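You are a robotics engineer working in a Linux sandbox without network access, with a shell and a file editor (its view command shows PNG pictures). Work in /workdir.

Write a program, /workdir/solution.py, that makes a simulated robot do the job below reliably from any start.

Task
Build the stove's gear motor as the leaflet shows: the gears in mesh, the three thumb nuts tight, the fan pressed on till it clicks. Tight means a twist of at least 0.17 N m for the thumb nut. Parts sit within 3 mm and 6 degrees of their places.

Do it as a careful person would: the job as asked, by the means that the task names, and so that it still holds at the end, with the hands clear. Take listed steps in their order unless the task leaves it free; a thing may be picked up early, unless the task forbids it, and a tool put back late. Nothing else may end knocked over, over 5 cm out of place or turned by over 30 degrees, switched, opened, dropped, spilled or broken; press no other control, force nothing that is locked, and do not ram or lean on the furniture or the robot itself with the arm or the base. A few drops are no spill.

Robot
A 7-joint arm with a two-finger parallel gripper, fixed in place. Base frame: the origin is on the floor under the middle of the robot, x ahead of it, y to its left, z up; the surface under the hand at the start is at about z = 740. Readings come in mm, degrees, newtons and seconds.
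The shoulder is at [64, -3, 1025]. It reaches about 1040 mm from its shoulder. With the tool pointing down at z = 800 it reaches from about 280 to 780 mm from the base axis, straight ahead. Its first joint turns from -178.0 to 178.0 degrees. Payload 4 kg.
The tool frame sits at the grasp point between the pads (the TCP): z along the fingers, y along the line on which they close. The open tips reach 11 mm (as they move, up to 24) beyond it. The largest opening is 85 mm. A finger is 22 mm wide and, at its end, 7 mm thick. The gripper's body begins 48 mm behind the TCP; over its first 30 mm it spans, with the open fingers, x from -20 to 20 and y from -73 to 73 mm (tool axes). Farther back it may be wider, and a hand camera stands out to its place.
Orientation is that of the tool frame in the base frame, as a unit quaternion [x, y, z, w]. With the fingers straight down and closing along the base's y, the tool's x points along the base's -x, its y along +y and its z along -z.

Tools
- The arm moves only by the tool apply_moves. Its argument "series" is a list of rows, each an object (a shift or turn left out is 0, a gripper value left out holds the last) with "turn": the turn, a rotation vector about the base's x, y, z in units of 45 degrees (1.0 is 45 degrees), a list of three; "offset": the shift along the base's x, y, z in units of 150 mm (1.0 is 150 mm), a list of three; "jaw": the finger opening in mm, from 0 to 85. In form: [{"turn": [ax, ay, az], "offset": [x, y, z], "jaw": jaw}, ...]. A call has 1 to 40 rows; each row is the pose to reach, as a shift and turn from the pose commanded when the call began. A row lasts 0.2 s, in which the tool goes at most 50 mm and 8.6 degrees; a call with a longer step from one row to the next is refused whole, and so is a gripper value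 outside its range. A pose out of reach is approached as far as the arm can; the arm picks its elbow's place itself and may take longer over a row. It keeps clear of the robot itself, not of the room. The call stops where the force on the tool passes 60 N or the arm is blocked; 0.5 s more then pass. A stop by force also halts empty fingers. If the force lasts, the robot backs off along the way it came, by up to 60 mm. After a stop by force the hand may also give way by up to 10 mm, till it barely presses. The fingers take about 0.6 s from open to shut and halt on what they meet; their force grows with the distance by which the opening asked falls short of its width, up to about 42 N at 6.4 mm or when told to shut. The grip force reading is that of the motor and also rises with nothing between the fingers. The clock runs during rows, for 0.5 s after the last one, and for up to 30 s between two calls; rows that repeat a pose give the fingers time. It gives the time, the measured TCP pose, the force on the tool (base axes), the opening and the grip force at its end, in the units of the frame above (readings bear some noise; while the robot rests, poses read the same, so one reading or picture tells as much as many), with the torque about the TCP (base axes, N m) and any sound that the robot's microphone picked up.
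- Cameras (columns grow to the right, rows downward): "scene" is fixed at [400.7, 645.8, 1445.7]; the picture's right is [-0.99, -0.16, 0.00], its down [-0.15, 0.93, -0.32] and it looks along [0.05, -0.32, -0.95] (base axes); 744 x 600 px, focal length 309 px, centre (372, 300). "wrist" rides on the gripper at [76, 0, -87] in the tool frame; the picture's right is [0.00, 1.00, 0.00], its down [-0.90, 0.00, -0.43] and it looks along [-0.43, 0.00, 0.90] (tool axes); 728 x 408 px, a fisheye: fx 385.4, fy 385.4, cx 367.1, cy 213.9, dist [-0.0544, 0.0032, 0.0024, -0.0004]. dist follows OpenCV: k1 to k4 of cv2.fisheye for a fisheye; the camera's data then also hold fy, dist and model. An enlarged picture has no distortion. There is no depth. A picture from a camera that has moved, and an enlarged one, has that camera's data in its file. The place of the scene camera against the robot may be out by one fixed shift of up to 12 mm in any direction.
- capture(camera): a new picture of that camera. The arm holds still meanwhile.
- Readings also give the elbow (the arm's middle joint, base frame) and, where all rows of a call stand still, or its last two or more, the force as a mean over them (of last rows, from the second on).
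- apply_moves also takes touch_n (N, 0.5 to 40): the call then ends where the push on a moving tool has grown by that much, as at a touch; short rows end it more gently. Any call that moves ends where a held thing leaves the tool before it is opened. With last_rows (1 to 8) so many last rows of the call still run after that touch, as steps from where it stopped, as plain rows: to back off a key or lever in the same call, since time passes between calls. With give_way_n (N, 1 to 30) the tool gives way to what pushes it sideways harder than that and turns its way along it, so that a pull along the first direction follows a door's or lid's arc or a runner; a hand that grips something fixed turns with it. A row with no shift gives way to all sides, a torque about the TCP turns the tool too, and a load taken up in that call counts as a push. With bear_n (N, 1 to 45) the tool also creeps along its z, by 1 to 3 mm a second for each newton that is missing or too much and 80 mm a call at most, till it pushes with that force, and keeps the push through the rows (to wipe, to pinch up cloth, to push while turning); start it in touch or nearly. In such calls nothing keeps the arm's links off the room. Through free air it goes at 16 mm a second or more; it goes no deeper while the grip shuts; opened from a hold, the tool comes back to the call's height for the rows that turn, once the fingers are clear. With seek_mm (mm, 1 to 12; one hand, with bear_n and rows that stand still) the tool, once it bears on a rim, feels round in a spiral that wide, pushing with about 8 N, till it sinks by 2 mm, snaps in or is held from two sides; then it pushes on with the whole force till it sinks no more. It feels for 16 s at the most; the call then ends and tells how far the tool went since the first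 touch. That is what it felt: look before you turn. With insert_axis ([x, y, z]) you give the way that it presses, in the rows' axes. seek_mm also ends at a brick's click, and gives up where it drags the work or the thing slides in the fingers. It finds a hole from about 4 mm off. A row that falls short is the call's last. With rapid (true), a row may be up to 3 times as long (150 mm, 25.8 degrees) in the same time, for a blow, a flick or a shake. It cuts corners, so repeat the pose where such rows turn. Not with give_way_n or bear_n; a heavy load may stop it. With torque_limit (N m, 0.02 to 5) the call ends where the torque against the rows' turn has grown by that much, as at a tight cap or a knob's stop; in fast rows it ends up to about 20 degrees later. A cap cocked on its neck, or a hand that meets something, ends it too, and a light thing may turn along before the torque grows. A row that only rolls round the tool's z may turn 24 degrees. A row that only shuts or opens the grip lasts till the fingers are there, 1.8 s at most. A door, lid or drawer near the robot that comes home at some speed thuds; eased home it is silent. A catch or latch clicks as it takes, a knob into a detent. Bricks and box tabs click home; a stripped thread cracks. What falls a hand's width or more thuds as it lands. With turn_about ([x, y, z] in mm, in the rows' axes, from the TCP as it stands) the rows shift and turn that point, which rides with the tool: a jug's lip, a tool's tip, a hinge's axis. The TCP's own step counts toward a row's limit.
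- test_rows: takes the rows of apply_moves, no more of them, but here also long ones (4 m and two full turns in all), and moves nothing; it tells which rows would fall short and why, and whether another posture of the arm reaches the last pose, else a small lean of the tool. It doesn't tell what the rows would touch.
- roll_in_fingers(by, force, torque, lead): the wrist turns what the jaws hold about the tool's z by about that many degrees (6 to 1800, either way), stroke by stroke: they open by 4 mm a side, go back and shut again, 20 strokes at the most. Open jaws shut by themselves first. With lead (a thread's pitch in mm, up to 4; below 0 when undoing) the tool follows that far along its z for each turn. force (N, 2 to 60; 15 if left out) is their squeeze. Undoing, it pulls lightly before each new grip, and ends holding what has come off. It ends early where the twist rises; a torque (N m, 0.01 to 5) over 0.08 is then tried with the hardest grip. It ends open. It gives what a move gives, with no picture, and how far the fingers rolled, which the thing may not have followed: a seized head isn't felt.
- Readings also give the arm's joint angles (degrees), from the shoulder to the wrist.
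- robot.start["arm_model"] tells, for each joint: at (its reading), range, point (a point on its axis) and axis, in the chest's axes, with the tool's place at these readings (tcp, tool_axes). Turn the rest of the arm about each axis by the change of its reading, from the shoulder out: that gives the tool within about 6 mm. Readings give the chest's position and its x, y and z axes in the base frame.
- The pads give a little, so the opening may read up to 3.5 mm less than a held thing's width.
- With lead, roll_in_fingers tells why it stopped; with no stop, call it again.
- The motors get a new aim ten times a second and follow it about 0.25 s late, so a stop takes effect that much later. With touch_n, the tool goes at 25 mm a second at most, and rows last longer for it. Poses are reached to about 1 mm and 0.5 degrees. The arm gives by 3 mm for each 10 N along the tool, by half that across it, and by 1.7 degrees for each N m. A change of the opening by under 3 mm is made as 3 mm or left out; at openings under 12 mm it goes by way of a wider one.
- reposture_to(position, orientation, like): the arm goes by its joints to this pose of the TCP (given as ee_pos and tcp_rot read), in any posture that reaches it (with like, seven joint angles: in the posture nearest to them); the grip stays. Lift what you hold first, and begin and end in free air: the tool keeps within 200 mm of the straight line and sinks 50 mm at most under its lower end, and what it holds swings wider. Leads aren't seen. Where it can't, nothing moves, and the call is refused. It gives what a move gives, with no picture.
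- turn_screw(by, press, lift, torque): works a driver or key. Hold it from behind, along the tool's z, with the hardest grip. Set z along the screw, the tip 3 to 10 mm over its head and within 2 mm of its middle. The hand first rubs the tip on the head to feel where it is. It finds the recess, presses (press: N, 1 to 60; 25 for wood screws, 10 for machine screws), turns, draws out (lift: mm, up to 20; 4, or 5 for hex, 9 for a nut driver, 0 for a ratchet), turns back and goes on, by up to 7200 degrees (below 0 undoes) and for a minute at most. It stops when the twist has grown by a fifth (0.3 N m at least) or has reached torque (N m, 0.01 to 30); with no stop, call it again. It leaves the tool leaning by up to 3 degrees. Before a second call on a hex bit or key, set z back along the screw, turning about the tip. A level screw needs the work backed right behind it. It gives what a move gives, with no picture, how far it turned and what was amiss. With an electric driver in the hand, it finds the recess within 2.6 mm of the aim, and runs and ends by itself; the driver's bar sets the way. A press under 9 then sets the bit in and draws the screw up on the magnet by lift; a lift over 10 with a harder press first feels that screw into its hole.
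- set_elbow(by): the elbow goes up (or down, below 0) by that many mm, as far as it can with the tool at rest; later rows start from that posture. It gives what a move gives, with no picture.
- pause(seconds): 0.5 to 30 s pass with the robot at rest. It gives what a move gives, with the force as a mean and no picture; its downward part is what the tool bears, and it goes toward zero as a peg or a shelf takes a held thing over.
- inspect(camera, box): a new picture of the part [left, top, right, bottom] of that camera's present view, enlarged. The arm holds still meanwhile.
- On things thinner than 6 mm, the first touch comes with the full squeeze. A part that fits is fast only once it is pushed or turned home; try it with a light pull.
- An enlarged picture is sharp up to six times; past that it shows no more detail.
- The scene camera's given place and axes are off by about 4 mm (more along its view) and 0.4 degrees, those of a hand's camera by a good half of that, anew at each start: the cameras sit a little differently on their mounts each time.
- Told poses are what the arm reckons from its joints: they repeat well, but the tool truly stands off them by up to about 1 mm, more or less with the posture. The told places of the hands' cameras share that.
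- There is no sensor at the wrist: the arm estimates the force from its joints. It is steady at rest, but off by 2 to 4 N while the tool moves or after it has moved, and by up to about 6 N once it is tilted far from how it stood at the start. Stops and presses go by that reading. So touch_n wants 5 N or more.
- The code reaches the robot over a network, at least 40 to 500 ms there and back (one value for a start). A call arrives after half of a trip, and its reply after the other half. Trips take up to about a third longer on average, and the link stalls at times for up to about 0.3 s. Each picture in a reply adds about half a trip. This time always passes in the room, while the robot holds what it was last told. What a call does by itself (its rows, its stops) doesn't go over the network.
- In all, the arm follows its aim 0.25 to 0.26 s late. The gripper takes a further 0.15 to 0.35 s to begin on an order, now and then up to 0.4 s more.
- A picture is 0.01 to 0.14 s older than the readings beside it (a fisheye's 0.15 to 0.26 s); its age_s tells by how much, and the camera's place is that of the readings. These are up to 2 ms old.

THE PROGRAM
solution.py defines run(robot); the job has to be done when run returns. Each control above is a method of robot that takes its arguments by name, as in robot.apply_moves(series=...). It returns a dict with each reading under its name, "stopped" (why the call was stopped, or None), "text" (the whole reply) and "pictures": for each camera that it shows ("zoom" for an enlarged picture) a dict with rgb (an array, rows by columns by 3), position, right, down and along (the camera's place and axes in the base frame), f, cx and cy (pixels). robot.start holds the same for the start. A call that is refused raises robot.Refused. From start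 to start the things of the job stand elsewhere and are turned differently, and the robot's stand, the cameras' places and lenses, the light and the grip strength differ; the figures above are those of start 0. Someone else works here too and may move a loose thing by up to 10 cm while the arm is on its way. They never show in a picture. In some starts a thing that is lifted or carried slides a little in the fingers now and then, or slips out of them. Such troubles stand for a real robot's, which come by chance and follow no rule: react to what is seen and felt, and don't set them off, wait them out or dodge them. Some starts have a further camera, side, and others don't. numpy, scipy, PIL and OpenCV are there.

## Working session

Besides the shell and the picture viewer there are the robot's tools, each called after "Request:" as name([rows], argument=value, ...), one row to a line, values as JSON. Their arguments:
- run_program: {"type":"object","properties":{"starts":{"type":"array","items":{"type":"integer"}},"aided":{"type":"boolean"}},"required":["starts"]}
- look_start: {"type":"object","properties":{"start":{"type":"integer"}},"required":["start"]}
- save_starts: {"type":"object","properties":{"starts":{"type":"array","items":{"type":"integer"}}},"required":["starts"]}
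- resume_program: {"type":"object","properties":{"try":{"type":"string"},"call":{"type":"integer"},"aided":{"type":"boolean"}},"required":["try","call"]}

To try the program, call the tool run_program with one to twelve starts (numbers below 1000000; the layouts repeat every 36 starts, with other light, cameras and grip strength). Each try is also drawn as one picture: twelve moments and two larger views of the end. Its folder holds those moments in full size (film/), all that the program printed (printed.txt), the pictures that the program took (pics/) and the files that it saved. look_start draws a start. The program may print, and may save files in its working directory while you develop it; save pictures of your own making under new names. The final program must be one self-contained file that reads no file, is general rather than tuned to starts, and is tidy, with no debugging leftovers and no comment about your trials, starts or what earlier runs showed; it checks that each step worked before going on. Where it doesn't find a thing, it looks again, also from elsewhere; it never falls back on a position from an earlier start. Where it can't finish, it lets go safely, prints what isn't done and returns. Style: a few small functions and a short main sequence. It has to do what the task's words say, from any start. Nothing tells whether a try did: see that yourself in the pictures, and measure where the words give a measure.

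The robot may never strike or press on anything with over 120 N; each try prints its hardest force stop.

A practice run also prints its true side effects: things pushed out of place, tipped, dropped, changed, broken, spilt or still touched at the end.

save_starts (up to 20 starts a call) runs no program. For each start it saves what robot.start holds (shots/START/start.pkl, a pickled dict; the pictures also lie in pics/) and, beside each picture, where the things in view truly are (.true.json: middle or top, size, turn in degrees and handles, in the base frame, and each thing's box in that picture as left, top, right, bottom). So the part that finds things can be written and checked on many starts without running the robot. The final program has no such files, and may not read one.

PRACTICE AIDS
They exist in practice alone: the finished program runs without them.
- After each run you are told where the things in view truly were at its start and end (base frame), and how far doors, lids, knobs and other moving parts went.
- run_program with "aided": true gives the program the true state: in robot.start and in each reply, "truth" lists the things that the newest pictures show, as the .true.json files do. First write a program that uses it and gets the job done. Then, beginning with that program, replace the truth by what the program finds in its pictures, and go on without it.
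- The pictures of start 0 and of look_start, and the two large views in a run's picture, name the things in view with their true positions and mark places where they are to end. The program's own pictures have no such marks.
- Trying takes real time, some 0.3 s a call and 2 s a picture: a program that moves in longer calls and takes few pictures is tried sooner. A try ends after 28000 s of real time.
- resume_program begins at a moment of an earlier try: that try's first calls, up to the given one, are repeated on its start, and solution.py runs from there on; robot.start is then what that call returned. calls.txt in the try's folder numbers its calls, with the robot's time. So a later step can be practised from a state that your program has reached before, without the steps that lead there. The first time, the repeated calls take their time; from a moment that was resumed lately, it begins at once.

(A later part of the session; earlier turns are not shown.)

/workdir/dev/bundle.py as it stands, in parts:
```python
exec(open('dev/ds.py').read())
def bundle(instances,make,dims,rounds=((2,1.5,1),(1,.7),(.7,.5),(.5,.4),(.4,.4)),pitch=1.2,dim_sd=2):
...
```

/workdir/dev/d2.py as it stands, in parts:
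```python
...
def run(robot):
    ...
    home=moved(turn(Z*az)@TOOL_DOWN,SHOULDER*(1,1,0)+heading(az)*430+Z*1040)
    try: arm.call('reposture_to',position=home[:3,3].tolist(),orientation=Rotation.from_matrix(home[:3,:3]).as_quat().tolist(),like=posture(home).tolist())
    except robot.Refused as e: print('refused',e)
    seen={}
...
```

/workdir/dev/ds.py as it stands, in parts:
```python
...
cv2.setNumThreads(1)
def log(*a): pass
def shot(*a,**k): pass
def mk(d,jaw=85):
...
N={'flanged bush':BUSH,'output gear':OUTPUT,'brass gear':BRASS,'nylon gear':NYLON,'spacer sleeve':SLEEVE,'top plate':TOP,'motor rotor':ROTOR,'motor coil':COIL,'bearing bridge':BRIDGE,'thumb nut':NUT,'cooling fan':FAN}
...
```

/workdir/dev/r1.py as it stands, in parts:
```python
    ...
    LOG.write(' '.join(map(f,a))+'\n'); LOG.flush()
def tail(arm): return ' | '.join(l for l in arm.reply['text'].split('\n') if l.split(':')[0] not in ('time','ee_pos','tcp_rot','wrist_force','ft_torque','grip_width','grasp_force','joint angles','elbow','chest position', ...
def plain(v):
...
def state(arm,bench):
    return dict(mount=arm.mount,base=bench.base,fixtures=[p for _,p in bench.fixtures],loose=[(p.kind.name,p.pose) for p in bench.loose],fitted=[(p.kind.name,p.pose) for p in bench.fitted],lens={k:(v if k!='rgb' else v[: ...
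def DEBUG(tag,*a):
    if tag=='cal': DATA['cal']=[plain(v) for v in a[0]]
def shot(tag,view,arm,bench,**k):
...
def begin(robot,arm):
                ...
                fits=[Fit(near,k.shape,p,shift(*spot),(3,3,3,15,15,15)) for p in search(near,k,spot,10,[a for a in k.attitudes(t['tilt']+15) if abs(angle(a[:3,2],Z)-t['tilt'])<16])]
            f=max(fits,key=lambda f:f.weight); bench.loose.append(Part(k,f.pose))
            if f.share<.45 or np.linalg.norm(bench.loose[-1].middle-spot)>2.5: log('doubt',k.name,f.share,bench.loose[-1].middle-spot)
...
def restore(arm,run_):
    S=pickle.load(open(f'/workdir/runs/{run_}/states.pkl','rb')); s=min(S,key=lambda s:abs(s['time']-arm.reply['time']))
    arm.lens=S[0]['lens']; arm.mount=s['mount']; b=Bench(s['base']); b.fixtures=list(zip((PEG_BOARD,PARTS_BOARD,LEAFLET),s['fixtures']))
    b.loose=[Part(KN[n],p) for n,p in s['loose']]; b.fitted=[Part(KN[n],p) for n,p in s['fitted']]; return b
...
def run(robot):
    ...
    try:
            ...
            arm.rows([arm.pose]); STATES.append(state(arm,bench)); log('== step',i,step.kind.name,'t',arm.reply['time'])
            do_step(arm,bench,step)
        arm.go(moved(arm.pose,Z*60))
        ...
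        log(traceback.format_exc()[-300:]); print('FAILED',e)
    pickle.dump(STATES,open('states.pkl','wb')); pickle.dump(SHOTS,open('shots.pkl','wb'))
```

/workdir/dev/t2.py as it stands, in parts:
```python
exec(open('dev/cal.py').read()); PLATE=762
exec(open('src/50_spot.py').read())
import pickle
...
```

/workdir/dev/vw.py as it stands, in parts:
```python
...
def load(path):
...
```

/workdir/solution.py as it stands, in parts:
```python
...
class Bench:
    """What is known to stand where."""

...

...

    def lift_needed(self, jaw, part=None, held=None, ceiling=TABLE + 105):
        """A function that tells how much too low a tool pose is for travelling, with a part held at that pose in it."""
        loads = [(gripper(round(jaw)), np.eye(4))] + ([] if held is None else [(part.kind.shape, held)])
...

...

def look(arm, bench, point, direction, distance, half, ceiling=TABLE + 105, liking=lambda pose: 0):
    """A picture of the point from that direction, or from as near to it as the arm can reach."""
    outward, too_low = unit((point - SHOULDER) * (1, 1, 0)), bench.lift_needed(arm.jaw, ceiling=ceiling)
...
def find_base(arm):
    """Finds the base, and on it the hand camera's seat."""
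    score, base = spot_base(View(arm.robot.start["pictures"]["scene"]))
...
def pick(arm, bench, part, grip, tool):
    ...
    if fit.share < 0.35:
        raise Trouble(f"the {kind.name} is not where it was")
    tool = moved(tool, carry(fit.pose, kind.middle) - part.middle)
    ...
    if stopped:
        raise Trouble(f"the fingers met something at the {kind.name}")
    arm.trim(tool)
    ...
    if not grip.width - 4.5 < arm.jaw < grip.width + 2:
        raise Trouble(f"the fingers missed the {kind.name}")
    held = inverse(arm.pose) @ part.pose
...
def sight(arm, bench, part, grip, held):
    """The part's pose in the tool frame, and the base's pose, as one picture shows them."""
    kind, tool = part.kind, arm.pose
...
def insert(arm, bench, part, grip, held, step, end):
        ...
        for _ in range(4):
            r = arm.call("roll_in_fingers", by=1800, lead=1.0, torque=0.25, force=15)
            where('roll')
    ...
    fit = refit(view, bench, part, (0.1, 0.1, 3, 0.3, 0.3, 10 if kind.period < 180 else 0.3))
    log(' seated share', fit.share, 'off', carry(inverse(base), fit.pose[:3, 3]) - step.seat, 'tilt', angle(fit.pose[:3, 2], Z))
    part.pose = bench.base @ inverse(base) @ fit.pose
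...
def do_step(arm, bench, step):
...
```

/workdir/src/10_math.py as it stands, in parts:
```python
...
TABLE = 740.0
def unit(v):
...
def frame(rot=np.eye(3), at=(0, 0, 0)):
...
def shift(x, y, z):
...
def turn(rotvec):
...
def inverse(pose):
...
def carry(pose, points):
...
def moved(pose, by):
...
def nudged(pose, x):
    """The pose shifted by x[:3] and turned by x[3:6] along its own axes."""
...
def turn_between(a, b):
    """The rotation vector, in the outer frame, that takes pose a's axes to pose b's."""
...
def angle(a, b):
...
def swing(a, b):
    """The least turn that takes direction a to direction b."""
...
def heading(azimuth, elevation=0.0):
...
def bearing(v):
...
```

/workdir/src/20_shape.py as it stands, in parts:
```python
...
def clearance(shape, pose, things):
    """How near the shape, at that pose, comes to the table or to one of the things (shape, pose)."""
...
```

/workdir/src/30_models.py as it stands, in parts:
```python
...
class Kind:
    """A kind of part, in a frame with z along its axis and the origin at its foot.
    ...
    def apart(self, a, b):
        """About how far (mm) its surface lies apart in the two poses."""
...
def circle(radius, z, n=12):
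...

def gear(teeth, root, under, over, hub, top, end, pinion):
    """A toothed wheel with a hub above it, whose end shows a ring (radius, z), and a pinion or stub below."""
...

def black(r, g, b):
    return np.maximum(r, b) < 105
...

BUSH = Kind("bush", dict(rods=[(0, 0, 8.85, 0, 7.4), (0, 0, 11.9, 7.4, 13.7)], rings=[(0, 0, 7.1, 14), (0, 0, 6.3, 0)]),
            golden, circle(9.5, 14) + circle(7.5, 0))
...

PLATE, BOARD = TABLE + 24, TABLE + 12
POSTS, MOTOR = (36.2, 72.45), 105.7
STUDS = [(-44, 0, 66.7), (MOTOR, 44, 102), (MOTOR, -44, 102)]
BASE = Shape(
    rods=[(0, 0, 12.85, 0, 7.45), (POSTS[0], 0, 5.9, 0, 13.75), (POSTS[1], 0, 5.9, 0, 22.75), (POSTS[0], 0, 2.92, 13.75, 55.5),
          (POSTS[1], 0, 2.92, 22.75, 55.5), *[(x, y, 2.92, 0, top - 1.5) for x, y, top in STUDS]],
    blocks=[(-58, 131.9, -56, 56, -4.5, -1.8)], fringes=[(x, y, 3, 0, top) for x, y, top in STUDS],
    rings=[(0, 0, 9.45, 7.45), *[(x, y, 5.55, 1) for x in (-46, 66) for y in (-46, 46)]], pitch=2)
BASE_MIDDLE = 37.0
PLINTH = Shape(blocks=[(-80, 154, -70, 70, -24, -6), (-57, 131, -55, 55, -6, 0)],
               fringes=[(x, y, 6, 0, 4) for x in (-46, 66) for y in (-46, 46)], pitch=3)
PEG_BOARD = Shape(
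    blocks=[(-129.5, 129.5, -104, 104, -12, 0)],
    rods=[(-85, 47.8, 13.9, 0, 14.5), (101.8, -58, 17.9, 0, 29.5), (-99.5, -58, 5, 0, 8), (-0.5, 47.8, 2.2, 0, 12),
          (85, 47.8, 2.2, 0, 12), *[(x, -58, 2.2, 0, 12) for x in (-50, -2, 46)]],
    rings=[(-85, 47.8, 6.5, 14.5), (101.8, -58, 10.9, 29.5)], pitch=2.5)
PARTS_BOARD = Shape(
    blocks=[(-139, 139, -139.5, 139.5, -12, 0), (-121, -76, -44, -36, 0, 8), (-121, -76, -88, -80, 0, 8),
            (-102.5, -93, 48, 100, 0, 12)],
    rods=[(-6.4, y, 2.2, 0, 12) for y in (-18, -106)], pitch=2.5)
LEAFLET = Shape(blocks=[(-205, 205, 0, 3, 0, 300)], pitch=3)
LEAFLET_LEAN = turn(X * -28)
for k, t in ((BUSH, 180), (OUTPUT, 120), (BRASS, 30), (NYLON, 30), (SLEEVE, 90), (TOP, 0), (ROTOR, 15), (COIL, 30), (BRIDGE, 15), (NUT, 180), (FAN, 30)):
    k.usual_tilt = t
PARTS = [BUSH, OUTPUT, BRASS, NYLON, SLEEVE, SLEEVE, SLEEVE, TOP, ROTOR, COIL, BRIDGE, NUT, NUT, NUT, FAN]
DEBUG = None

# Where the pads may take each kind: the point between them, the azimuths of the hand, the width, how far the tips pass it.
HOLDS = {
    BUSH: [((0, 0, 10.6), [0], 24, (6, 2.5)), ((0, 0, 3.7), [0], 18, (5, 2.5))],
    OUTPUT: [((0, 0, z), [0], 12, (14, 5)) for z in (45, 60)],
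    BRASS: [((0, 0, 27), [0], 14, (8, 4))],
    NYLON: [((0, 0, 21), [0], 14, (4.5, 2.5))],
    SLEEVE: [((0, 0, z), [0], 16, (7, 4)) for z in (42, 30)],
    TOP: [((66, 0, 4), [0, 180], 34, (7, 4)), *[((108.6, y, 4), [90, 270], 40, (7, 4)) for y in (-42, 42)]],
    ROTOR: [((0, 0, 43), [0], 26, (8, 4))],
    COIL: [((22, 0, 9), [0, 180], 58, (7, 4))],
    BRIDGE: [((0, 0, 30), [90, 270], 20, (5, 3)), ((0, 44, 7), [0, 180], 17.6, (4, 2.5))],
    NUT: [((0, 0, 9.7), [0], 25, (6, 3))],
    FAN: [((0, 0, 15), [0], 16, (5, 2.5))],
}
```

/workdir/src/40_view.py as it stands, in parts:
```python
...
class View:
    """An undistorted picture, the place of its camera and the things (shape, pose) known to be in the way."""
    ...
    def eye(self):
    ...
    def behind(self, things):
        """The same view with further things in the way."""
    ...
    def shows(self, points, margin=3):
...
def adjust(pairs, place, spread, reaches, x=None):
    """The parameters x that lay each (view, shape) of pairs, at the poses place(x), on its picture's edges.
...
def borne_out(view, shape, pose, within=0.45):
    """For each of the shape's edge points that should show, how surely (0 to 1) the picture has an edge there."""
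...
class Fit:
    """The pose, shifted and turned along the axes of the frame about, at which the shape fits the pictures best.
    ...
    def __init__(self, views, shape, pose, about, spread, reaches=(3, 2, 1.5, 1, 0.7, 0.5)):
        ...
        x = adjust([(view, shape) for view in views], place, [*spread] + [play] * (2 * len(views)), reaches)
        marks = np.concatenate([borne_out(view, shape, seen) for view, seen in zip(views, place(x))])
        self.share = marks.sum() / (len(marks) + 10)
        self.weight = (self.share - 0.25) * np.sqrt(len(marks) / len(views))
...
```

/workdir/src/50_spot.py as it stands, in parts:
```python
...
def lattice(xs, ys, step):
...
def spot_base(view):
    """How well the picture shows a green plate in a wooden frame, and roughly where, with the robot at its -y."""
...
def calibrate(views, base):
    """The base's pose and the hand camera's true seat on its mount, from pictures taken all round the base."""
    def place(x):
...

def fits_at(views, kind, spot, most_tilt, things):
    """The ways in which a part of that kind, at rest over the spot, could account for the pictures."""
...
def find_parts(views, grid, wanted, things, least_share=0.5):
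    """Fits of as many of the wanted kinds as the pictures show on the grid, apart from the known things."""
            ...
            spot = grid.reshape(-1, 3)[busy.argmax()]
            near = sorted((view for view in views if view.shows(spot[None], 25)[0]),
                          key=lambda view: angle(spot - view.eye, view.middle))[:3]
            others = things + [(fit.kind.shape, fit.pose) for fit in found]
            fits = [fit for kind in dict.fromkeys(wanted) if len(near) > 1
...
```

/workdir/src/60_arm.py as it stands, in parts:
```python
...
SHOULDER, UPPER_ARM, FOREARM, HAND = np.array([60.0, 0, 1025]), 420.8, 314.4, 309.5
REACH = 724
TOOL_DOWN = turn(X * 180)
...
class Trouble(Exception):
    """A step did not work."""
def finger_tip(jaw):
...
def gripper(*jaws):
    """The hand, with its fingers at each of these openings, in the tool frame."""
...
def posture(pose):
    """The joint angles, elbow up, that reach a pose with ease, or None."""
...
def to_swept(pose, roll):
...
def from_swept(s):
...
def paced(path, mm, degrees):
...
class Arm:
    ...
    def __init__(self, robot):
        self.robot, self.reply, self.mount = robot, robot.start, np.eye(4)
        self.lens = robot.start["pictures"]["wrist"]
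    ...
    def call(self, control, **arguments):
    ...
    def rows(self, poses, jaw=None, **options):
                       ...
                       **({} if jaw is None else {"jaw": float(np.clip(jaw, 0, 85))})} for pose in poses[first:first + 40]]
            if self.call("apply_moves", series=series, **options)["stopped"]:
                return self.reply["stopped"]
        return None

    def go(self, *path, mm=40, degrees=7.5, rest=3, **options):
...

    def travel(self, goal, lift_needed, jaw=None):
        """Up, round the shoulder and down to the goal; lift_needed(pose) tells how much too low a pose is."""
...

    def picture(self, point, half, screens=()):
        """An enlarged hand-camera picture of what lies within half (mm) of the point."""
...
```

```bash
cd /workdir
python - <<'E'
s=open('src/30_models.py').read()
a=s.index('def gear('); b=s.index('def black(')
s=s[:a]+'''def gear(teeth, root, face, hub, top, end, pinion):
    """A toothed wheel with a hub above its face, whose end shows a ring (radius, z), and a pinion or stub below."""
    flanks = [carry(turn(Z * a), [(root + 0.3, 0.8 * side, face - 0.5), (root + 3.3, 0.35 * side, face - 0.7)])
              for a in np.arange(teeth) * 360 / teeth for side in (-1, 1)]
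    under = face - 6.5
    return dict(rods=[(0, 0, hub, face, top)], cores=[(0, 0, root - 0.3, under, face - 0.2), (0, 0, 6, 0, under)], paths=flanks,
                rings=[(0, 0, root, face - 0.5), (0, 0, *end), (0, 0, 6, 0)],
                fringes=[(0, 0, root + 3.5, under, face), (0, 0, pinion, 0, under)])


'''+s[b:]
a=s.index('BUSH = Kind'); b=s.index('PLATE, BOARD =')
s=s[:a]+'''POSTS, MOTOR = (36.2, 72.45), 105.7
STUDS = [(-44, 0, 66.7), (MOTOR, 44, 102), (MOTOR, -44, 102)]

BUSH = Kind("bush", dict(rods=[(0, 0, 9, 0, 7.6), (0, 0, 11.9, 7.6, 14)], rings=[(0, 0, 7.05, 14.45), (0, 0, 6.3, 0)]),
            golden, circle(9.5, 14) + circle(7.5, 0))
OUTPUT = Kind("output gear", gear(36, 24.9, 19.6, 6, 78.6, (4.2, 80.4), 6),
              grey, circle(16, 17) + [Z * z for z in range(30, 80, 10)], 10)
BRASS = Kind("brass gear", gear(36, 25, 15.8, 7, 35.3, (3.7, 35.6), 10.4), golden, circle(16, 14), 10)
NYLON = Kind("nylon gear", gear(34, 23.7, 14.6, 6.9, 26, (3.3, 26.3), 10.4), grey, circle(15, 13), 360 / 34)
SLEEVE = Kind("sleeve", dict(rods=[(0, 0, 7.9, 0.2, 50.3)], rings=[(0, 0, 4.3, 50.6), (0, 0, 4.3, -0.1)]),
              black, [p for z in range(5, 50, 10) for p in circle(4, z, 4)], flips=True)
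TOP = Kind("top plate", dict(
    blocks=[(-56, 89.1, -17, 17, 0, 7.4), (89.1, 129.65, -54.8, 54.8, 0, 7.4),
            (89.1, 129.65, 17.45, 25.6, 7.4, 13.75), (89.1, 129.65, -25.6, -17.45, 7.4, 13.75)],
    rods=[(MOTOR, y, 2.25, 13.75, 20) for y in (-21.8, 21.8)],
    rings=[*[(x, y, 3.4, 7.5) for x, y, _ in STUDS], *[(x, 0, 3.4, 7.5) for x in POSTS], (0, 0, 6.4, 7.5), (MOTOR, 0, 11, 7.5)]),
    grey, [(x, y, 8) for x in range(-40, 90, 20) for y in (-10, 10)] + [(x, y, 8) for x in (95, 120) for y in (-40, 40)], 360)
ROTOR = Kind("rotor", dict(
    rods=[(0, 0, 2.96, 70.1, 78.45), (0, 0, 3.96, 52.9, 70.1), (0, 0, 13, 34.6, 51.55), (0, 0, 13, 28.2, 31.7)],
    cores=[(0, 0, 11, 31.7, 34.6), (0, 0, 10.3, 20.8, 28.2), (0, 0, 4.5, 0, 20.8)], fringes=[(0, 0, 9, 0, 9)],
    rings=[(0, 0, 11.8, 52.9), (0, 0, 13, 36.8), (0, 0, 1.95, 79.4), (0, 0, 10.3, 20.8)]),
    grey, circle(8, 50, 6) + circle(8, 38, 6) + circle(8, 26, 6) + [Z * 4, Z * 60])
COIL = Kind("coil", dict(
    blocks=[(-18.95, 19.9, -28.9, 28.9, 0.2, 17.7), (19.9, 40.7, 17.15, 28.9, 0.2, 17.7), (19.9, 40.7, -28.9, -17.15, 0.2, 17.7),
            (22, 48, 15.35, 17.15, -4.7, 23.3), (22, 48, -17.15, -15.35, -4.7, 23.3)],
    cores=[(35, y, 10, -2, 21) for y in (-6, 6)], rings=[(0, 0, 14, 17.8), (0, 21.6, 3.15, 17.8), (0, -21.6, 3.15, 17.8)]),
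    black, [(x, y, z) for x in (-12, 12, 32) for y in (-23, 23) for z in (4, 15)], 360)
BRIDGE = Kind("bridge", dict(blocks=[(-9.9, 9.9, -52.85, 52.85, 26.8, 34.3)],
                             rods=[(0, 44, 8.95, 0, 26.8), (0, -44, 8.95, 0, 26.8), (0, 0, 8.15, 34.3, 38.2)],
                             rings=[(0, 44, 3.6, 34.35), (0, -44, 3.6, 34.35), (0, 0, 4.9, 38.45)]),
              blue, [(x, y, 31) for x in (-6, 6) for y in (-48, -32, -18, 18, 32, 48)] + [(0, 44, 10), (0, -44, 10)], 180)
NUT = Kind("nut", dict(rods=[(0, 0, 8, 0, 5), (0, 0, 12.45, 5, 14.1)], rings=[(0, 0, 3.35, 14.3), (0, 0, 3.5, 0)]),
           golden, circle(9, 14) + circle(9, 7))
FAN = Kind("fan", dict(rods=[(0, 0, 8, 10.5, 18.6)], cores=[(0, 0, 7, 0, 10.5)], fringes=[(0, 0, 23.3, 0.5, 7.3)],
                       paths=[carry(turn(Z * a), [(6.5, -1.85, 2), (22.5, -8.3, 0.8), (22.4, 8.7, 6.9), (6.5, 2.1, 7)])
                              for a in range(0, 360, 60)]), red, circle(17, 4, 6) + circle(4, 18, 4), 60)

'''+s[b:]
a=s.index('POSTS, MOTOR',s.index('PLATE, BOARD =')); b=s.index('BASE = Shape')
s=s[:a]+s[b:]
a=s.index('# Where the pads may')
s=s[:a]+'''# Where the pads may take each kind: the point between them, the azimuths of the hand, the width, how far the tips pass it.
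HOLDS = {
    BUSH: [((0, 0, 11), [0], 24, (6, 2.5)), ((0, 0, 3.7), [0], 18, (5, 2.5))],
    OUTPUT: [((0, 0, z), [0], 12, (14, 5)) for z in (45, 60)],
    BRASS: [((0, 0, 27), [0], 14, (8, 4)), ((0, 0, 12.5), [0], 57, (8, 4))],
    NYLON: [((0, 0, 21.5), [0], 14, (4.5, 2.5)), ((0, 0, 11.5), [0], 54.5, (8, 4))],
    SLEEVE: [((0, 0, z), [0], 16, (7, 4)) for z in (42, 30)],
    TOP: [((66, 0, 4), [0, 180], 34, (7, 4)), *[((109.4, y, 4), [90, 270], 40.6, (7, 4)) for y in (-42, 42)]],
    ROTOR: [((0, 0, 43), [0], 26, (8, 4))],
    COIL: [((22, 0, 9), [0, 180], 58, (7, 4)), *[((10.9, y, 9), [90, 270], 59.7, (2.5, -3)) for y in (-26, 26)]],
    BRIDGE: [((0, 0, 30.5), [90, 270], 20, (5, 3)), *[((0, 44, z), [0, 180], 18, (4, 2.5)) for z in (7, 12)]],
    NUT: [((0, 0, 9.7), [0], 25, (6, 3))],
    FAN: [((0, 0, 15), [0], 16, (5, 2.5)), ((0, 0, 4), [0], 46.6, (6, 2.5))],
}
'''
open('src/30_models.py','w').write(s)

s=open('src/60_arm.py').read()
s=s.replace('REACH = 724','REACH = 728')
a=s.index('    def travel('); b=s.index('    def picture(')
s=s[:a]+'''    def travel(self, goal, lift_needed, jaw=None, mm=40):
        """Up, round the shoulder and down to the goal; lift_needed(pose) tells how much too low a pose is."""
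        joints = posture(goal)
        if joints is None:
            raise Trouble("a pose is out of reach")
        start, end = to_swept(self.pose, self.reply["joint angles"][6]), to_swept(goal, joints[6])
        swept = np.linspace(start, end, 3 + int((abs(end - start) / (2, 20, 20, 6, 6, 12)).max()))
        for _ in range(2):
            lifts = [lift_needed(from_swept(s)) for s in swept]
            swept[:, 2] += ndimage.uniform_filter1d(ndimage.maximum_filter1d(lifts, 7), 3, float)
        up, down = ([from_swept(s) for s in np.linspace(*ends, 5)] for ends in ((start, swept[0]), (swept[-1], end)))
        over = [from_swept(s) for s in swept]
        stopped = (self.rows(paced(up, mm / 2, 7.5))
                   or self.rows(paced(over, mm, 7.5) + paced(down, mm * 0.7, 7.5) + [goal] * 3, jaw))
        if stopped or np.linalg.norm(self.pose[:3, 3] - goal[:3, 3]) > 8:
            raise Trouble(f"the arm did not get there ({stopped})")

'''+s[b:]
s=s.replace('''            if self.call("apply_moves", series=series, **options)["stopped"]:
''','''            if self.call("apply_moves", series=series, **options)["stopped"]:
                if "left the tool" in self.reply["stopped"]:
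                    raise Trouble("a part slipped from the fingers")
''')
open('src/60_arm.py','w').write(s)
E
cat > src/55_bench.py <<'E'
E
rm src/55_bench.py
cat > src/70_plan.py <<'E'

# ---------------------------------------------------------------- planning grips

SPARE = 8  # how much wider than a part the fingers open


class Grip:
    """A way to hold a part: the tool's pose in the part's frame and the width between the pads."""

    def __init__(self, point, azimuth, width, depth, lean, cost):
        self.point, self.width, self.lean, self.cost = np.array(point, float), width, lean, cost
        self.axis = heading(azimuth + 90)
        self.tool = shift(*point) @ turn(Z * azimuth) @ turn(Y * lean) @ TOOL_DOWN @ shift(0, 0, depth - finger_tip(width))
        self.hand = gripper(width + 1, width + SPARE)


@functools.lru_cache
def grips(kind):
    """The grips that the part's own shape allows, the best first."""
    found = [Grip(point, azimuth, width, depth, lean, 1.2 * rank + 0.5 * shallow + abs(lean) / 20 + 0.2 * (lean > 0))
             for rank, (point, azimuths, width, depths) in enumerate(HOLDS[kind]) for azimuth in azimuths
             for shallow, depth in enumerate(depths) for lean in np.arange(-180, 180, 7.5)]
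    aloft = shift(0, 0, 2 * TABLE)
    return sorted((grip for grip in found if clearance(grip.hand, aloft @ grip.tool, [(kind.shape, aloft)]) > 0.2),
                  key=lambda grip: grip.cost)


def turnings(kind, pose, flips=False):
    """The poses of a part that are all one to the fingers and to its seat."""
    if kind.period >= 180:
        return [pose @ turn(Z * yaw) for yaw in range(0, 360, kind.period)]
    if angle(pose[:3, 2], Z) > 3:
        pose = pose @ turn(Z * bearing(pose[2, :3]))
    poses = [pose @ turn(Z * yaw) for yaw in range(0, 360, 15)]
    return poses + [pose @ shift(*2 * kind.middle) @ turn(X * 180) for pose in poses if flips]


def best_tool(grip, poses, things, rise, least_gap):
    """The cost and the tool pose of the easiest way to have that grip on a part at one of the poses."""
    options = []
    for pose in poses:
        tool = pose @ grip.tool
        tilt = angle(tool[:3, 2], -Z)
        if tilt < 72 and abs(tool[2, 1]) < 0.55:
            joints = posture(tool)
            if joints is not None and all(posture(moved(tool, way)) is not None for way in (Z * rise, -50 * tool[:3, 2])):
                options.append((tilt / 40 + 3 * abs(tool[2, 1]) + abs(joints[6]) / 200, tool))
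    best = np.inf, None
    for cost, tool in sorted(options, key=lambda option: option[0]):
        if cost < best[0] and carry(tool, grip.hand.hull)[:, 2].min() > TABLE + least_gap:
            gap = clearance(grip.hand, tool, things)
            if gap > least_gap:
                best = min(best, (cost + max(0, 4 - gap) / 3, tool), key=lambda option: option[0])
    return best


class Mover:
    """Plans for moving one part."""

    def __init__(self, bench, part):
        self.bench, self.part, self.things = bench, part, bench.things(part)
        sources = turnings(part.kind, part.pose, part.kind.flips)
        self.take = functools.lru_cache(None)(lambda grip: best_tool(grip, sources, self.things, 35, 1.0))

    def plan(self, targets, rise):
        """The best grip, with the tool's poses at both ends, for taking the part to one of targets(grip); or None."""
        least, best = np.inf, None
        for grip in grips(self.part.kind):
            poses = grip.cost < least and targets(grip)
            if poses and grip.cost + self.take(grip)[0] < least:
                cost, end = best_tool(grip, poses, self.things, rise, 0.3)
                if grip.cost + self.take(grip)[0] + cost < least:
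                    least, best = grip.cost + self.take(grip)[0] + cost, (grip, self.take(grip)[1], end)
        return best

    def to_seat(self, step):
        seats = turnings(step.kind, self.bench.base @ shift(*step.seat))
        return self.plan(lambda grip: seats * (abs(grip.lean) <= step.most_lean), step.entry - step.seat[2] + 20)

    def to_rest(self):
        """A plan for setting the part down in a free place, as nearly upright as the hand can get it."""
        kind, spots = self.part.kind, self.bench.free_spots(self.part)
        tilt = angle(self.part.pose[:3, 2], Z)

        def rests(grip, left, fall):
            attitude = turn(grip.axis * -np.sign(grip.lean) * left) @ shift(*-kind.middle)
            standing = moved(attitude, Z * (fall - carry(attitude, kind.shape.hull)[:, 2].min()))
            return [shift(*spot) @ turn(Z * yaw) @ standing for spot in spots for yaw in range(0, 360, 30)
                    if left <= abs(grip.lean) < left + 70]

        for left in np.arange(0, max(tilt - 25, 1), 15):
            for fall in (0, 3, 7):
                plan = self.plan(lambda grip: rests(grip, left, fall), 60)
                if plan:
                    return plan
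        return None
E
cat > src/80_job.py <<'E'

# ---------------------------------------------------------------- the bench

class Part:
    """A part, its pose and the pictures in which it was found there."""

    def __init__(self, kind, pose, views=()):
        self.kind, self.pose, self.views = kind, pose, list(views)

    @property
    def middle(self):
        return carry(self.pose, self.kind.middle)


class Bench:
    """What is known to stand where."""

    def __init__(self, base):
        self.base, self.front, self.fixtures, self.loose, self.fitted = base, 234, [], [], []

    def things(self, but=None):
        parts = [(part.kind.shape, part.pose) for part in self.fitted + self.loose if part is not but]
        return [(BASE, self.base), (PLINTH, self.base), *self.fixtures, *parts]

    def missing(self):
        kinds = [step.kind for step in STEPS]
        for part in self.fitted + self.loose:
            kinds.remove(part.kind)
        return kinds

    def grid(self, z):
        """Points over the table, with those behind the leaflet's foot put out of sight."""
        grid = carry(self.base, lattice((-620, 700), (8 - self.front, 330), 2)) * (1, 1, 0) + Z * z
        local = carry(LEAFLET_LEAN @ inverse(self.fixtures[-1][1]), grid)
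        grid[(abs(local[..., 0]) < 235 + 0.4 * local[..., 1]) & (local[..., 1] > -8)] = 0
        return grid

    def free_spots(self, part):
        """The roomiest level places within easy reach."""
        flat = carry(self.base, lattice((-420, 500), (70 - self.front, 130), 20)).reshape(-1, 3) * (1, 1, 0)
        flat = flat[abs(np.linalg.norm(flat[:, :2] - SHOULDER[:2], axis=1) - 500) < 140]
        ring, spots = np.array(circle(part.kind.size / 2 + 8, 0)), []

        def room(points):
            return np.min([shape.distance(carry(inverse(pose), points)) for shape, pose in self.things(part)], 0)

        for level in (TABLE, BOARD):
            rims = (flat[:, None] + ring + Z * level).reshape(-1, 3)
            clear = room(rims + Z * 3).reshape(len(flat), -1).min(1) > 2
            borne = (room(rims - Z).reshape(len(flat), -1).max(1) < 0) | (level == TABLE)
            spots += [(-min(room(spot[None] + Z * 60)[0], 90), *spot) for spot in flat[clear & borne] + Z * level
                      if room(np.vstack([ring / 2, 0 * Z]) + spot + Z * 3).min() > 2]
        best = []
        for _, *spot in sorted(spots, key=lambda s: s[0] + np.linalg.norm(s[1:] - part.middle) / 40):
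            if len(best) < 3 and all(np.linalg.norm(np.subtract(spot, other)) > 60 for other in best):
                best.append(spot)
        return best

    def lift_needed(self, jaws, part=None, held=None, ceiling=TABLE + 105):
        """A function that tells how much too low a tool pose is for travelling, with a part held at that pose in it."""
        loads = [(gripper(*map(round, jaws)), np.eye(4))] + ([] if part is None else [(part.kind.shape, held)])
        things = self.things(part)

        def needed(tool):
            lift = max(0, *(ceiling - carry(tool @ at, shape.hull)[:, 2].min() for shape, at in loads))
            while lift < 300 and any(clearance(shape, moved(tool, Z * lift) @ at, things) < 13 for shape, at in loads):
                lift += 8
            return lift
        return needed


def look(arm, bench, point, direction, distance, half, ceiling=TABLE + 105, liking=lambda pose: 0):
    """A picture of the point from that direction, or from as near to it as the arm can reach."""
    outward, too_low = unit((point - SHOULDER) * (1, 1, 0)), bench.lift_needed((arm.jaw, 85), ceiling=ceiling)
    for back in sorted(np.arange(-1.2, 1.2, 0.1), key=abs):
        poses = viewpoints(point, unit(unit(direction) + back * outward), distance)
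        for pose in sorted(poses, key=lambda pose: abs(posture(pose)[6]) / 400 + pose[2, 2] - liking(pose))[:4]:
            if too_low(pose) == 0:
                arm.travel(pose, too_low, 85)
                return [arm.picture(point, half)]
    return []


def find_base(arm):
    """Finds the base, and on it the hand camera's seat."""
    score, base = spot_base(View(arm.robot.start["pictures"]["scene"]))
    azimuth = bearing(base[:3, 3] - SHOULDER)
    home = moved(turn(Z * azimuth) @ TOOL_DOWN, SHOULDER * (1, 1, 0) + heading(azimuth) * 430 + Z * 1040)
    try:
        arm.call("reposture_to", position=home[:3, 3].tolist(), like=posture(home).tolist(),
                 orientation=Rotation.from_matrix(home[:3, :3]).as_quat().tolist())
    except arm.robot.Refused:
        pass
    bench, middle = Bench(base), carry(base, (BASE_MIDDLE, 0, 30))
    views = [view for round_by, elevation in ((0, 72), (100, 55), (-100, 55), (165, 50))
             for view in look(arm, bench, middle, heading(azimuth + round_by, elevation), 305, 115, TABLE + 170)]
    bench.base, arm.mount = calibrate(views, spot_base(views[0])[1])
    note('cal', views)
    return bench


def survey(arm, bench, spots, distance=400, slant=0):
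    """Two pictures, from opposite sides, of the table round each spot."""
    along, across = bench.base[:3, 0], bench.base[:3, 1]
    return [view for spot in spots for side in (-1, 1)
            for view in look(arm, bench, spot, Z + 0.34 * side * heading(bearing(along) + slant), distance, 0.41 * distance,
                             min(TABLE + 185, spot[2] + distance - 150),
                             lambda pose: 9 * pose[:3, 1] @ along - 9 * abs(pose[:3, 1] @ across))]


def whole_table(bench):
    return [carry(bench.base, (BASE_MIDDLE + x * way, y, -12)) for y, way in ((-135, 1), (100, -1)) for x in (-400, -135, 135, 400)]


def take_stock(bench, views):
    """Brings the list of loose parts into line with the pictures."""
    for part in list(bench.loose):
        near = best_views(views, part.middle)
        if len(near) > 1:
            fit = refit(bench, part, near)
            if fit.share < 0.4 or part.kind.apart(fit.pose, part.pose) > 4:
                log(' gone', part.kind.name, fit.share)
                bench.loose.remove(part)
    for fit in find_parts(views, bench.grid(TABLE + 16), bench.missing(), bench.things()):
        log(' found', fit.kind.name, 'share', fit.share, 'at', carry(fit.pose, fit.kind.middle), 'tilt', angle(fit.pose[:3, 2], Z))
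        bench.loose.append(Part(fit.kind, fit.pose, fit.views))


def look_for(arm, bench, kind, near):
    """Looks for a missing part: close by the point where it was last, then farther round, then all over the table."""
    near = near * (1, 1, 0) + Z * BOARD
    for spots, distance, slant in (([near], 270, 0), ([near], 420, 45), (whole_table(bench), 400, 60), (whole_table(bench), 380, -45)):
        views = survey(arm, bench, spots, distance, slant)
        note('again', views)
        take_stock(bench, views)
        if kind not in bench.missing():
            return


# ---------------------------------------------------------------- handling

def refit(bench, part, views):
    """The part's fit to the pictures; one that stands on a level surface is held to it."""
    views, shape = [view.behind(bench.things(part)) for view in views], part.kind.shape
    level = min((TABLE, BOARD, PLATE), key=lambda z: abs(z - part.pose[2, 3]))
    free = Fit(views, shape, part.pose, shift(*part.middle), (3, 3, 1.5, 3, 3, 3))
    if angle(free.pose[:3, 2], Z) > 4 or abs(level - free.pose[2, 3]) > 2:
        return free
    upright = shift(*free.pose[:2, 3], level) @ turn(Z * bearing(free.pose[:3, 0]))
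    held_to = Fit(views, shape, upright, upright, (3, 3, 0.01, 0.01, 0.01, 3))
    return held_to if held_to.share > 0.9 * free.share else free


def pick(arm, bench, part, grip, tool):
    """Takes the part; returns its pose in the tool frame, or None if it lies otherwise than was planned for."""
    kind, opening = part.kind, grip.width + SPARE
    tips = carry(tool, (0, 0, finger_tip(grip.width)))
    back = shift(0, 0, -np.clip((carry(part.pose, kind.shape.hull)[:, 2].max() + 14 - tips[2]) / -tool[2, 2], 25, 55))
    arm.travel(tool @ back, bench.lift_needed((arm.jaw, opening)), opening)
    view = arm.picture(part.middle, kind.size / 2 + 12)
    shot('pick', view, arm, bench, kind=kind.name, pose=part.pose)
    fit = refit(bench, part, [view] + part.views)
    log('pick', kind.name, 'grip', grip.point, grip.lean, 'share', fit.shares, 'moved', kind.apart(fit.pose, part.pose), 'tilt', angle(fit.pose[:3, 2], Z), 'z', fit.pose[2, 3])
    if fit.shares[0] < 0.35:
        raise Trouble(f"the {kind.name} is not where it was")
    if kind.period < 180:
        tool = moved(swing(part.pose[:3, 2], fit.pose[:3, 2]) @ moved(tool, -part.middle), carry(fit.pose, kind.middle))
    else:
        tool = fit.pose @ inverse(part.pose) @ tool
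    part.pose, part.views = fit.pose, [view] + part.views[:2]
    if posture(tool) is None or clearance(grip.hand, tool, bench.things(part)) < 0.3:
        return None
    tool = tool @ shift(0, -arm.centre, 0)
    arm.go(tool @ back, rest=0)
    if arm.go(tool, mm=5, touch_n=9):
        raise Trouble(f"the fingers met something at the {kind.name}")
    arm.trim(tool, 0.5)
    held = inverse(arm.pose) @ part.pose
    arm.grip(0)
    if not grip.width - 4.5 < arm.jaw < grip.width + 2.5:
        raise Trouble(f"the fingers missed the {kind.name}")
    return moved(held, Y * ((inverse(tool) @ part.pose)[1, 3] - held[1, 3]))


def bring(arm, bench, part, held, goal):
    """Carries the part, low and not too fast, till the tool is at the goal."""
    ceiling = TABLE + (105 if bench.missing() else 35)
    arm.travel(goal, bench.lift_needed((arm.jaw,), part, held, ceiling), mm=28)


def sight(arm, bench, part, held, spread):
    """The part's pose in the tool frame, and the base's pose, as one picture shows them."""
    kind, tool = part.kind, arm.pose
    middle = carry(tool @ held, kind.middle)
    view = arm.picture(middle - Z * 15, max(65, kind.size / 2 + 10))
    shot('sight', view, arm, bench, kind=kind.name, pose=tool @ held, held=held)
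    about = tool @ shift(0, 0, finger_tip(arm.jaw) - 6)
    fit = Fit([view], kind.shape, tool @ held, about, spread)
    new = inverse(tool) @ fit.pose
    hosts = [(BASE, bench.base)] + [(other.kind.shape, other.pose) for other in bench.fitted]
    pairs = [(view.behind([(kind.shape, fit.pose)] + [other for other in hosts if other is not host]), host[0]) for host in hosts]
    about = shift(*middle)
    x = adjust(pairs, lambda x: [nudged(about, x) @ inverse(about) @ pose for _, pose in hosts],
               (1, 1, 0.05, 0.001, 0.001, 0.02), (2, 1.5, 1, 0.7, 0.5))
    log(' sight', 'share', fit.share, 'slid', carry(new, kind.middle) - carry(held, kind.middle), turn_between(held, new), 'host', x[[0, 1, 5]])
    if fit.share < 0.25:
        raise Trouble(f"the {kind.name} does not show in the fingers")
    if not bench.fitted and kind is BUSH:
        arm.centre = carry(new, kind.middle)[1]
    return new, nudged(about, x) @ inverse(about) @ bench.base


def let_go(arm):
    arm.grip(arm.jaw + SPARE + 1)
    arm.go(arm.pose @ shift(0, 0, -32), mm=10)


def set_down(arm, bench, part, held, tool):
    """Sets the part down with the tool at about that pose, and looks how it has come to lie."""
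    bring(arm, bench, part, held, moved(tool, Z * 15))
    low = min(carry(tool @ held, part.kind.shape.hull)[:, 2].min(), carry(tool, gripper(round(arm.jaw)).hull)[:, 2].min())
    arm.go(moved(tool, Z * 5), mm=5, rest=0)
    r = arm.go(moved(tool, -Z * (low - (TABLE if low < BOARD - 2 else BOARD) + 2)), mm=2, touch_n=7, rest=1)
    part.pose = arm.pose @ held
    log(' set down', part.middle, 'tilt', angle(part.pose[:3, 2], Z), 'off', arm.pose[2, 3] - tool[2, 3], r)
    let_go(arm)
    bench.loose.remove(part)
    look_for(arm, bench, part.kind, part.middle)


def seat_for(step, base, pose):
    """The part's seat, turned as nearly as may be like that pose."""
    yaw, period = bearing((inverse(base) @ pose)[:3, 0]), step.kind.period
    return base @ shift(*step.seat) @ turn(Z * (yaw if period < 180 else round(yaw / period) * period))


def insert(arm, bench, part, held, step, tool):
    """Lowers the part onto its seat; returns the base's pose as seen from there."""
    kind, drop = part.kind, step.entry - step.seat[2]
    goal = seat_for(step, bench.base, tool @ held) @ inverse(held)
    bring(arm, bench, part, held, moved(goal, Z * (drop + 13)))
    def where(tag):
        log(' ', tag, 'off', frame(turn(Z * bearing(goal[:3, 0]))[:3, :3])[:3, :3].T @ (arm.pose[:3, 3] - goal[:3, 3]), 'F', arm.reply['wrist_force'][2], 'jaw', arm.jaw, tail(arm))
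    for attempt in range(3):
        held, base = sight(arm, bench, part, held, (1.5, 1.5, 0.2, 0.3, 0.7, 0.3 if kind.period >= 180 else 2))
        goal = seat_for(step, base, tool @ held) @ inverse(held)
        for up in (9, 5.5, 2.5):
            arm.go(moved(goal, Z * (drop + up)), mm=3, rest=1, touch_n=8)
        where('above')
        arm.go(moved(goal, -Z * 3), mm=2.5, touch_n=9, rest=1)
        where('lowered')
        high = arm.pose[2, 3] - goal[2, 3]
        if high < drop - 0.7:
            break
        held = moved(held, goal[2, :3] * -max(0, high - drop))
        arm.go(moved(arm.pose, Z * 13), mm=8)
    for attempt in range(9):
        high = arm.pose[2, 3] - goal[2, 3]
        if high < step.slack:
            break
        if kind in (BRASS, NYLON, ROTOR) and high < 10 and attempt != 4:
            arm.go(moved(arm.pose, Z * 3.5), rest=0)
            twisted = goal @ held @ turn(Z * (11, 22, -11, -22)[attempt % 4]) @ inverse(held)
            arm.go(moved(twisted, Z * (high + 3.5)), degrees=5, rest=1)
            arm.go(moved(twisted, -Z * 3), mm=2, touch_n=10, rest=1)
            where('twisted')
        elif attempt < 5:
            arm.rows([arm.pose] * 10, bear_n=12 + 3 * attempt, seek_mm=2.5, insert_axis=[0, 0, -1])
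            where('sought')
    if arm.pose[2, 3] - goal[2, 3] > step.slack + 4:
        raise Trouble(f"the {kind.name} did not go down")
    part.pose = arm.pose @ held
    return base


def press_home(arm, bench, part, step, base):
    """Presses on the part's top with the shut fingertips."""
    height = part.kind.shape.high[2] + finger_tip(0)
    grip = Grip((0, 0, part.kind.shape.high[2]), 0, 0, 0, 0, 0)
    arm.rows([arm.pose] * 4, bear_n=15)
    log('  held press', tail(arm))
    let_go(arm)
    seat = base @ shift(*step.seat)
    _, tool = best_tool(grip, turnings(BUSH, seat), bench.things(part), 40, 0)
    arm.travel(moved(tool, Z * 22), bench.lift_needed((arm.jaw, 0), ceiling=TABLE), 0)
    arm.grip(0)
    arm.trim(moved(tool, Z * 15))
    arm.go(tool, mm=2.5, touch_n=8, rest=1)
    log('  touch', arm.pose[2, 3] - tool[2, 3])
    for force in (20, 32, 44):
        arm.rows([arm.pose] * 8, bear_n=force)
        log('  pressed', force, arm.pose[:3, 3] - tool[:3, 3], tail(arm))
    arm.go(moved(arm.pose, Z * 30), mm=10)


def tighten(arm, bench, part, step, base):
    z = arm.pose[2, 3]
    for _ in range(6):
        reply = arm.call("roll_in_fingers", by=1800, lead=1.0, torque=0.27, force=15)
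        log('  roll', arm.pose[2, 3] - z, reply['stopped'], tail(arm))
        if reply["stopped"]:
            break
    arm.go(arm.pose @ shift(0, 0, -32), mm=10)


def release(arm, *_):
    let_go(arm)


class Step:
    """A part's seat on the base, the height of its foot when it first meets what takes it, and how it is finished off.

    slack is how far above its seat it may stop before that; most_lean, how far the hand may lean.
    """

    def __init__(self, kind, seat, entry, finish=release, slack=1.5, most_lean=38):
        self.kind, self.seat, self.entry = kind, np.array(seat, float), entry
        self.finish, self.slack, self.most_lean = finish, slack, most_lean


STEPS = [Step(BUSH, (0, 0, 0), 8, press_home, 7.3, 15), Step(OUTPUT, (0, 0, 2), 14.6),
         Step(BRASS, (POSTS[0], 0, 14), 57), Step(NYLON, (POSTS[1], 0, 23), 57),
         *[Step(SLEEVE, (x, y, 0), top) for x, y, top in STUDS],
         Step(TOP, (0, 0, 51), 102), Step(ROTOR, (MOTOR, 0, 31), 60), Step(COIL, (MOTOR, 0, 65), 111), Step(BRIDGE, (MOTOR, 0, 59), 102),
         *[Step(NUT, (x, y, z), top, tighten, top - z, 0) for (x, y, top), z in zip(STUDS, (59, 94, 94))],
         Step(FAN, (MOTOR, 0, 101), 111, press_home, 9.3, 15)]


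def check_seated(arm, bench, part, step, base):
    """Looks whether the part sits in its seat, and if so takes it off the list of loose parts."""
    kind, seat = part.kind, seat_for(step, base, part.pose)
    view = arm.picture(carry(seat, kind.middle), max(45, kind.size / 2 + 12))
    shot('seated', view, arm, bench, kind=kind.name, pose=seat, base=base)
    view = view.behind(bench.things(part))
    yaws = np.arange(0, kind.period, max(5, kind.period / 6)) if 0 < kind.period < 180 else [0]
    fits = [Fit([view], kind.shape, moved(seat, Z * up) @ turn(Z * yaw), seat, (0.25, 0.25, 3, 0.3, 0.3, 5 if kind.period < 180 else 0.3))
            for up in (0, 3.5, 7) for yaw in yaws]
    fit = max(fits, key=lambda fit: fit.share)
    off = carry(inverse(seat), fit.pose[:3, 3])
    log(' seated share', fit.share, 'off', off, 'tilt', angle(fit.pose[:3, 2], Z))
    part.pose, part.views = bench.base @ inverse(base) @ fit.pose, []
    if fit.share < 0.33:
        raise Trouble(f"the {kind.name} does not show in its seat")
    if abs(off[2]) < 2.2:
        bench.loose.remove(part)
        bench.fitted.append(part)
    return part in bench.fitted


def advance(arm, bench, part, step):
    """Brings the part to its seat, or else to where it can be taken better. Tells whether it is in its seat."""
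    mover = Mover(bench, part)
    direct = mover.to_seat(step)
    grip, start, end = direct or mover.to_rest() or (None,) * 3
    if grip is None:
        raise Trouble(f"there is no way to take the {part.kind.name}")
    held = pick(arm, bench, part, grip, start)
    if held is None:
        return False
    if part.kind.flips and (end @ held)[2, 2] < 0:
        held = held @ shift(*2 * part.kind.middle) @ turn(X * 180)
    if not direct:
        set_down(arm, bench, part, held, end)
        return False
    base = insert(arm, bench, part, held, step, end)
    step.finish(arm, bench, part, step, base)
    return check_seated(arm, bench, part, step, base)


def assemble(arm, bench, step):
    for _ in range(9):
        parts = [part for part in bench.loose if part.kind is step.kind]
        if not parts:
            look_for(arm, bench, step.kind, bench.base[:3, 3])
            if not any(part.kind is step.kind for part in bench.loose):
                raise Trouble(f"no {step.kind.name} is to be seen")
            continue
        part = max(parts, key=lambda part: abs(part.pose[2, 2]) - np.linalg.norm(part.middle - SHOULDER) / 1000)
        try:
            if advance(arm, bench, part, step):
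                return
        except Trouble as trouble:
            log('TROUBLE', trouble, 'jaw', arm.jaw)
            print(f"{trouble}; looking again")
            place = arm.pose[:3, 3]
            if 3 < arm.jaw and arm.reply["grasp_force"] > 15:
                raise
            arm.go(arm.pose @ shift(0, 0, -30), mm=10)
            if part in bench.loose:
                bench.loose.remove(part)
            look_for(arm, bench, step.kind, place)
    raise Trouble(f"the {step.kind.name} could not be put in")
E
python - <<'E'
def sub(f,a,b,n=1):
    s=open(f).read(); assert a in s,(f,a); open(f,'w').write(s.replace(a,b,n))
sub('src/60_arm.py',"self.robot, self.reply, self.mount = robot, robot.start, np.eye(4)","self.robot, self.reply, self.mount, self.centre = robot, robot.start, np.eye(4), 0.0")
sub('src/40_view.py','''        marks = np.concatenate([borne_out(view, shape, seen) for view, seen in zip(views, place(x))])
''','''        marks = [borne_out(view, shape, seen) for view, seen in zip(views, place(x))]
        self.views, self.shares, marks = views, [m.sum() / (len(m) + 5) for m in marks], np.concatenate(marks)
''')
sub('src/50_spot.py','''            near = sorted((view for view in views if view.shows(spot[None], 25)[0]),
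                          key=lambda view: angle(spot - view.eye, view.middle))[:3]
''','''            near = best_views(views, spot)
''')
sub('src/50_spot.py','''def fits_at(''','''def best_views(views, spot):
    showing = (view for view in views if view.shows(spot[None], 25)[0])
    return sorted(showing, key=lambda view: angle(spot - view.eye, view.middle))[:3]


def fits_at(''')
sub('dev/r1.py','''def DEBUG(tag,*a):
    if tag=='cal': DATA['cal']=[plain(v) for v in a[0]]''','''def note(tag,views):
    if tag=='cal': DATA['cal']=[plain(v) for v in views]
    else: AGAIN.append(dict(views=[plain(v) for v in views],state=state(ARM[0],ARM[1])))
AGAIN=[]; ARM=[]''')
sub('dev/r1.py',"bench.loose.append(Part(k,f.pose))","bench.loose.append(Part(k,f.pose,near))")
sub('dev/r1.py',"            do_step(arm,bench,step)","            ARM[:]=arm,bench; assemble(arm,bench,step)")
sub('dev/r1.py',"pickle.dump(SHOTS,open('shots.pkl','wb'))","pickle.dump(SHOTS,open('shots.pkl','wb')); pickle.dump(AGAIN,open('again.pkl','wb'))")
sub('dev/r1.py',"'chest axes'))","'chest axes','mean force') and not l.startswith(('joints allow','stopped in')))")
sub('dev/r1.py',"mount=arm.mount,","mount=arm.mount,centre=arm.centre,")
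sub('dev/r1.py',"arm.mount=s['mount'];","arm.mount=s['mount']; arm.centre=s['centre'];")
sub('dev/ds.py',"def log(*a): pass","def log(*a): pass\ndef note(*a): pass")
E
cat > dev/t12.py <<'E'
exec(open('dev/ds.py').read())
def truth_bench(s):
    T={}
    for f in glob.glob(f'shots/{s}/pics/*.true.json'):
        d=json.load(open(f))
        for t in (d if isinstance(d,list) else d.get('things',d)): T[(t['name'],tuple(t['centre']))]=t
    _,base=spot_base(View(load(f'shots/{s}/pics/000_scene.png')))
    b=Bench(base)
    for t in T.values():
        if t['name'] in N and t['tilt']<12:
            k=N[t['name']]; p=shift(*t['centre'])@turn(Z*t['yaw'])@turn(Y*(-8 if k is COIL else 0))@shift(*-k.middle); b.loose.append(Part(k,p))
        if t['name']=='top plate': b.fixtures.append((PARTS_BOARD,shift(*t['centre'][:2],752)@turn(Z*t['yaw'])@shift(32-36.8,-72,0)))
    return b
for s in map(int,sys.argv[1:]):
    b=truth_bench(s); out=[]; t0=time.time()
    for st in STEPS:
        ps=[p for p in b.loose if p.kind is st.kind]; seat=b.base@shift(*st.seat)
        if ps:
            part=ps[0]; m=Mover(b,part); pl=m.to_seat(st)
            if not pl:
                pl=m.to_rest(); out.append((st.kind.name,'rest' if pl else 'NONE',int(np.linalg.norm((part.middle-SHOULDER)[:2])),pl and (pl[0].lean,pl[0].width)))
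            b.loose.remove(part)
        b.fitted.append(Part(st.kind,seat))
    print(s,f'{time.time()-t0:.0f}s',out,flush=True)
E
sh dev/par.sh dev/t12.py "$(seq 0 17)" "$(seq 18 35)"
```

```text
Traceback (most recent call last):
  File "/workdir/dev/t12.py", line 19, in <module>
    part=ps[0]; m=Mover(b,part); pl=m.to_seat(st)
                                    ~~~~~~~~~^^^^
  File "<string>", line 78, in to_seat
  File "<string>", line 69, in plan
  File "<string>", line 78, in <lambda>
TypeError: can't multiply sequence by non-int of type 'numpy.bool'
Traceback (most recent call last):
  File "/workdir/dev/t12.py", line 19, in <module>
    part=ps[0]; m=Mover(b,part); pl=m.to_seat(st)
                                    ~~~~~~~~~^^^^
  File "<string>", line 78, in to_seat
  File "<string>", line 69, in plan
  File "<string>", line 78, in <lambda>
TypeError: can't multiply sequence by non-int of type 'numpy.bool'
```

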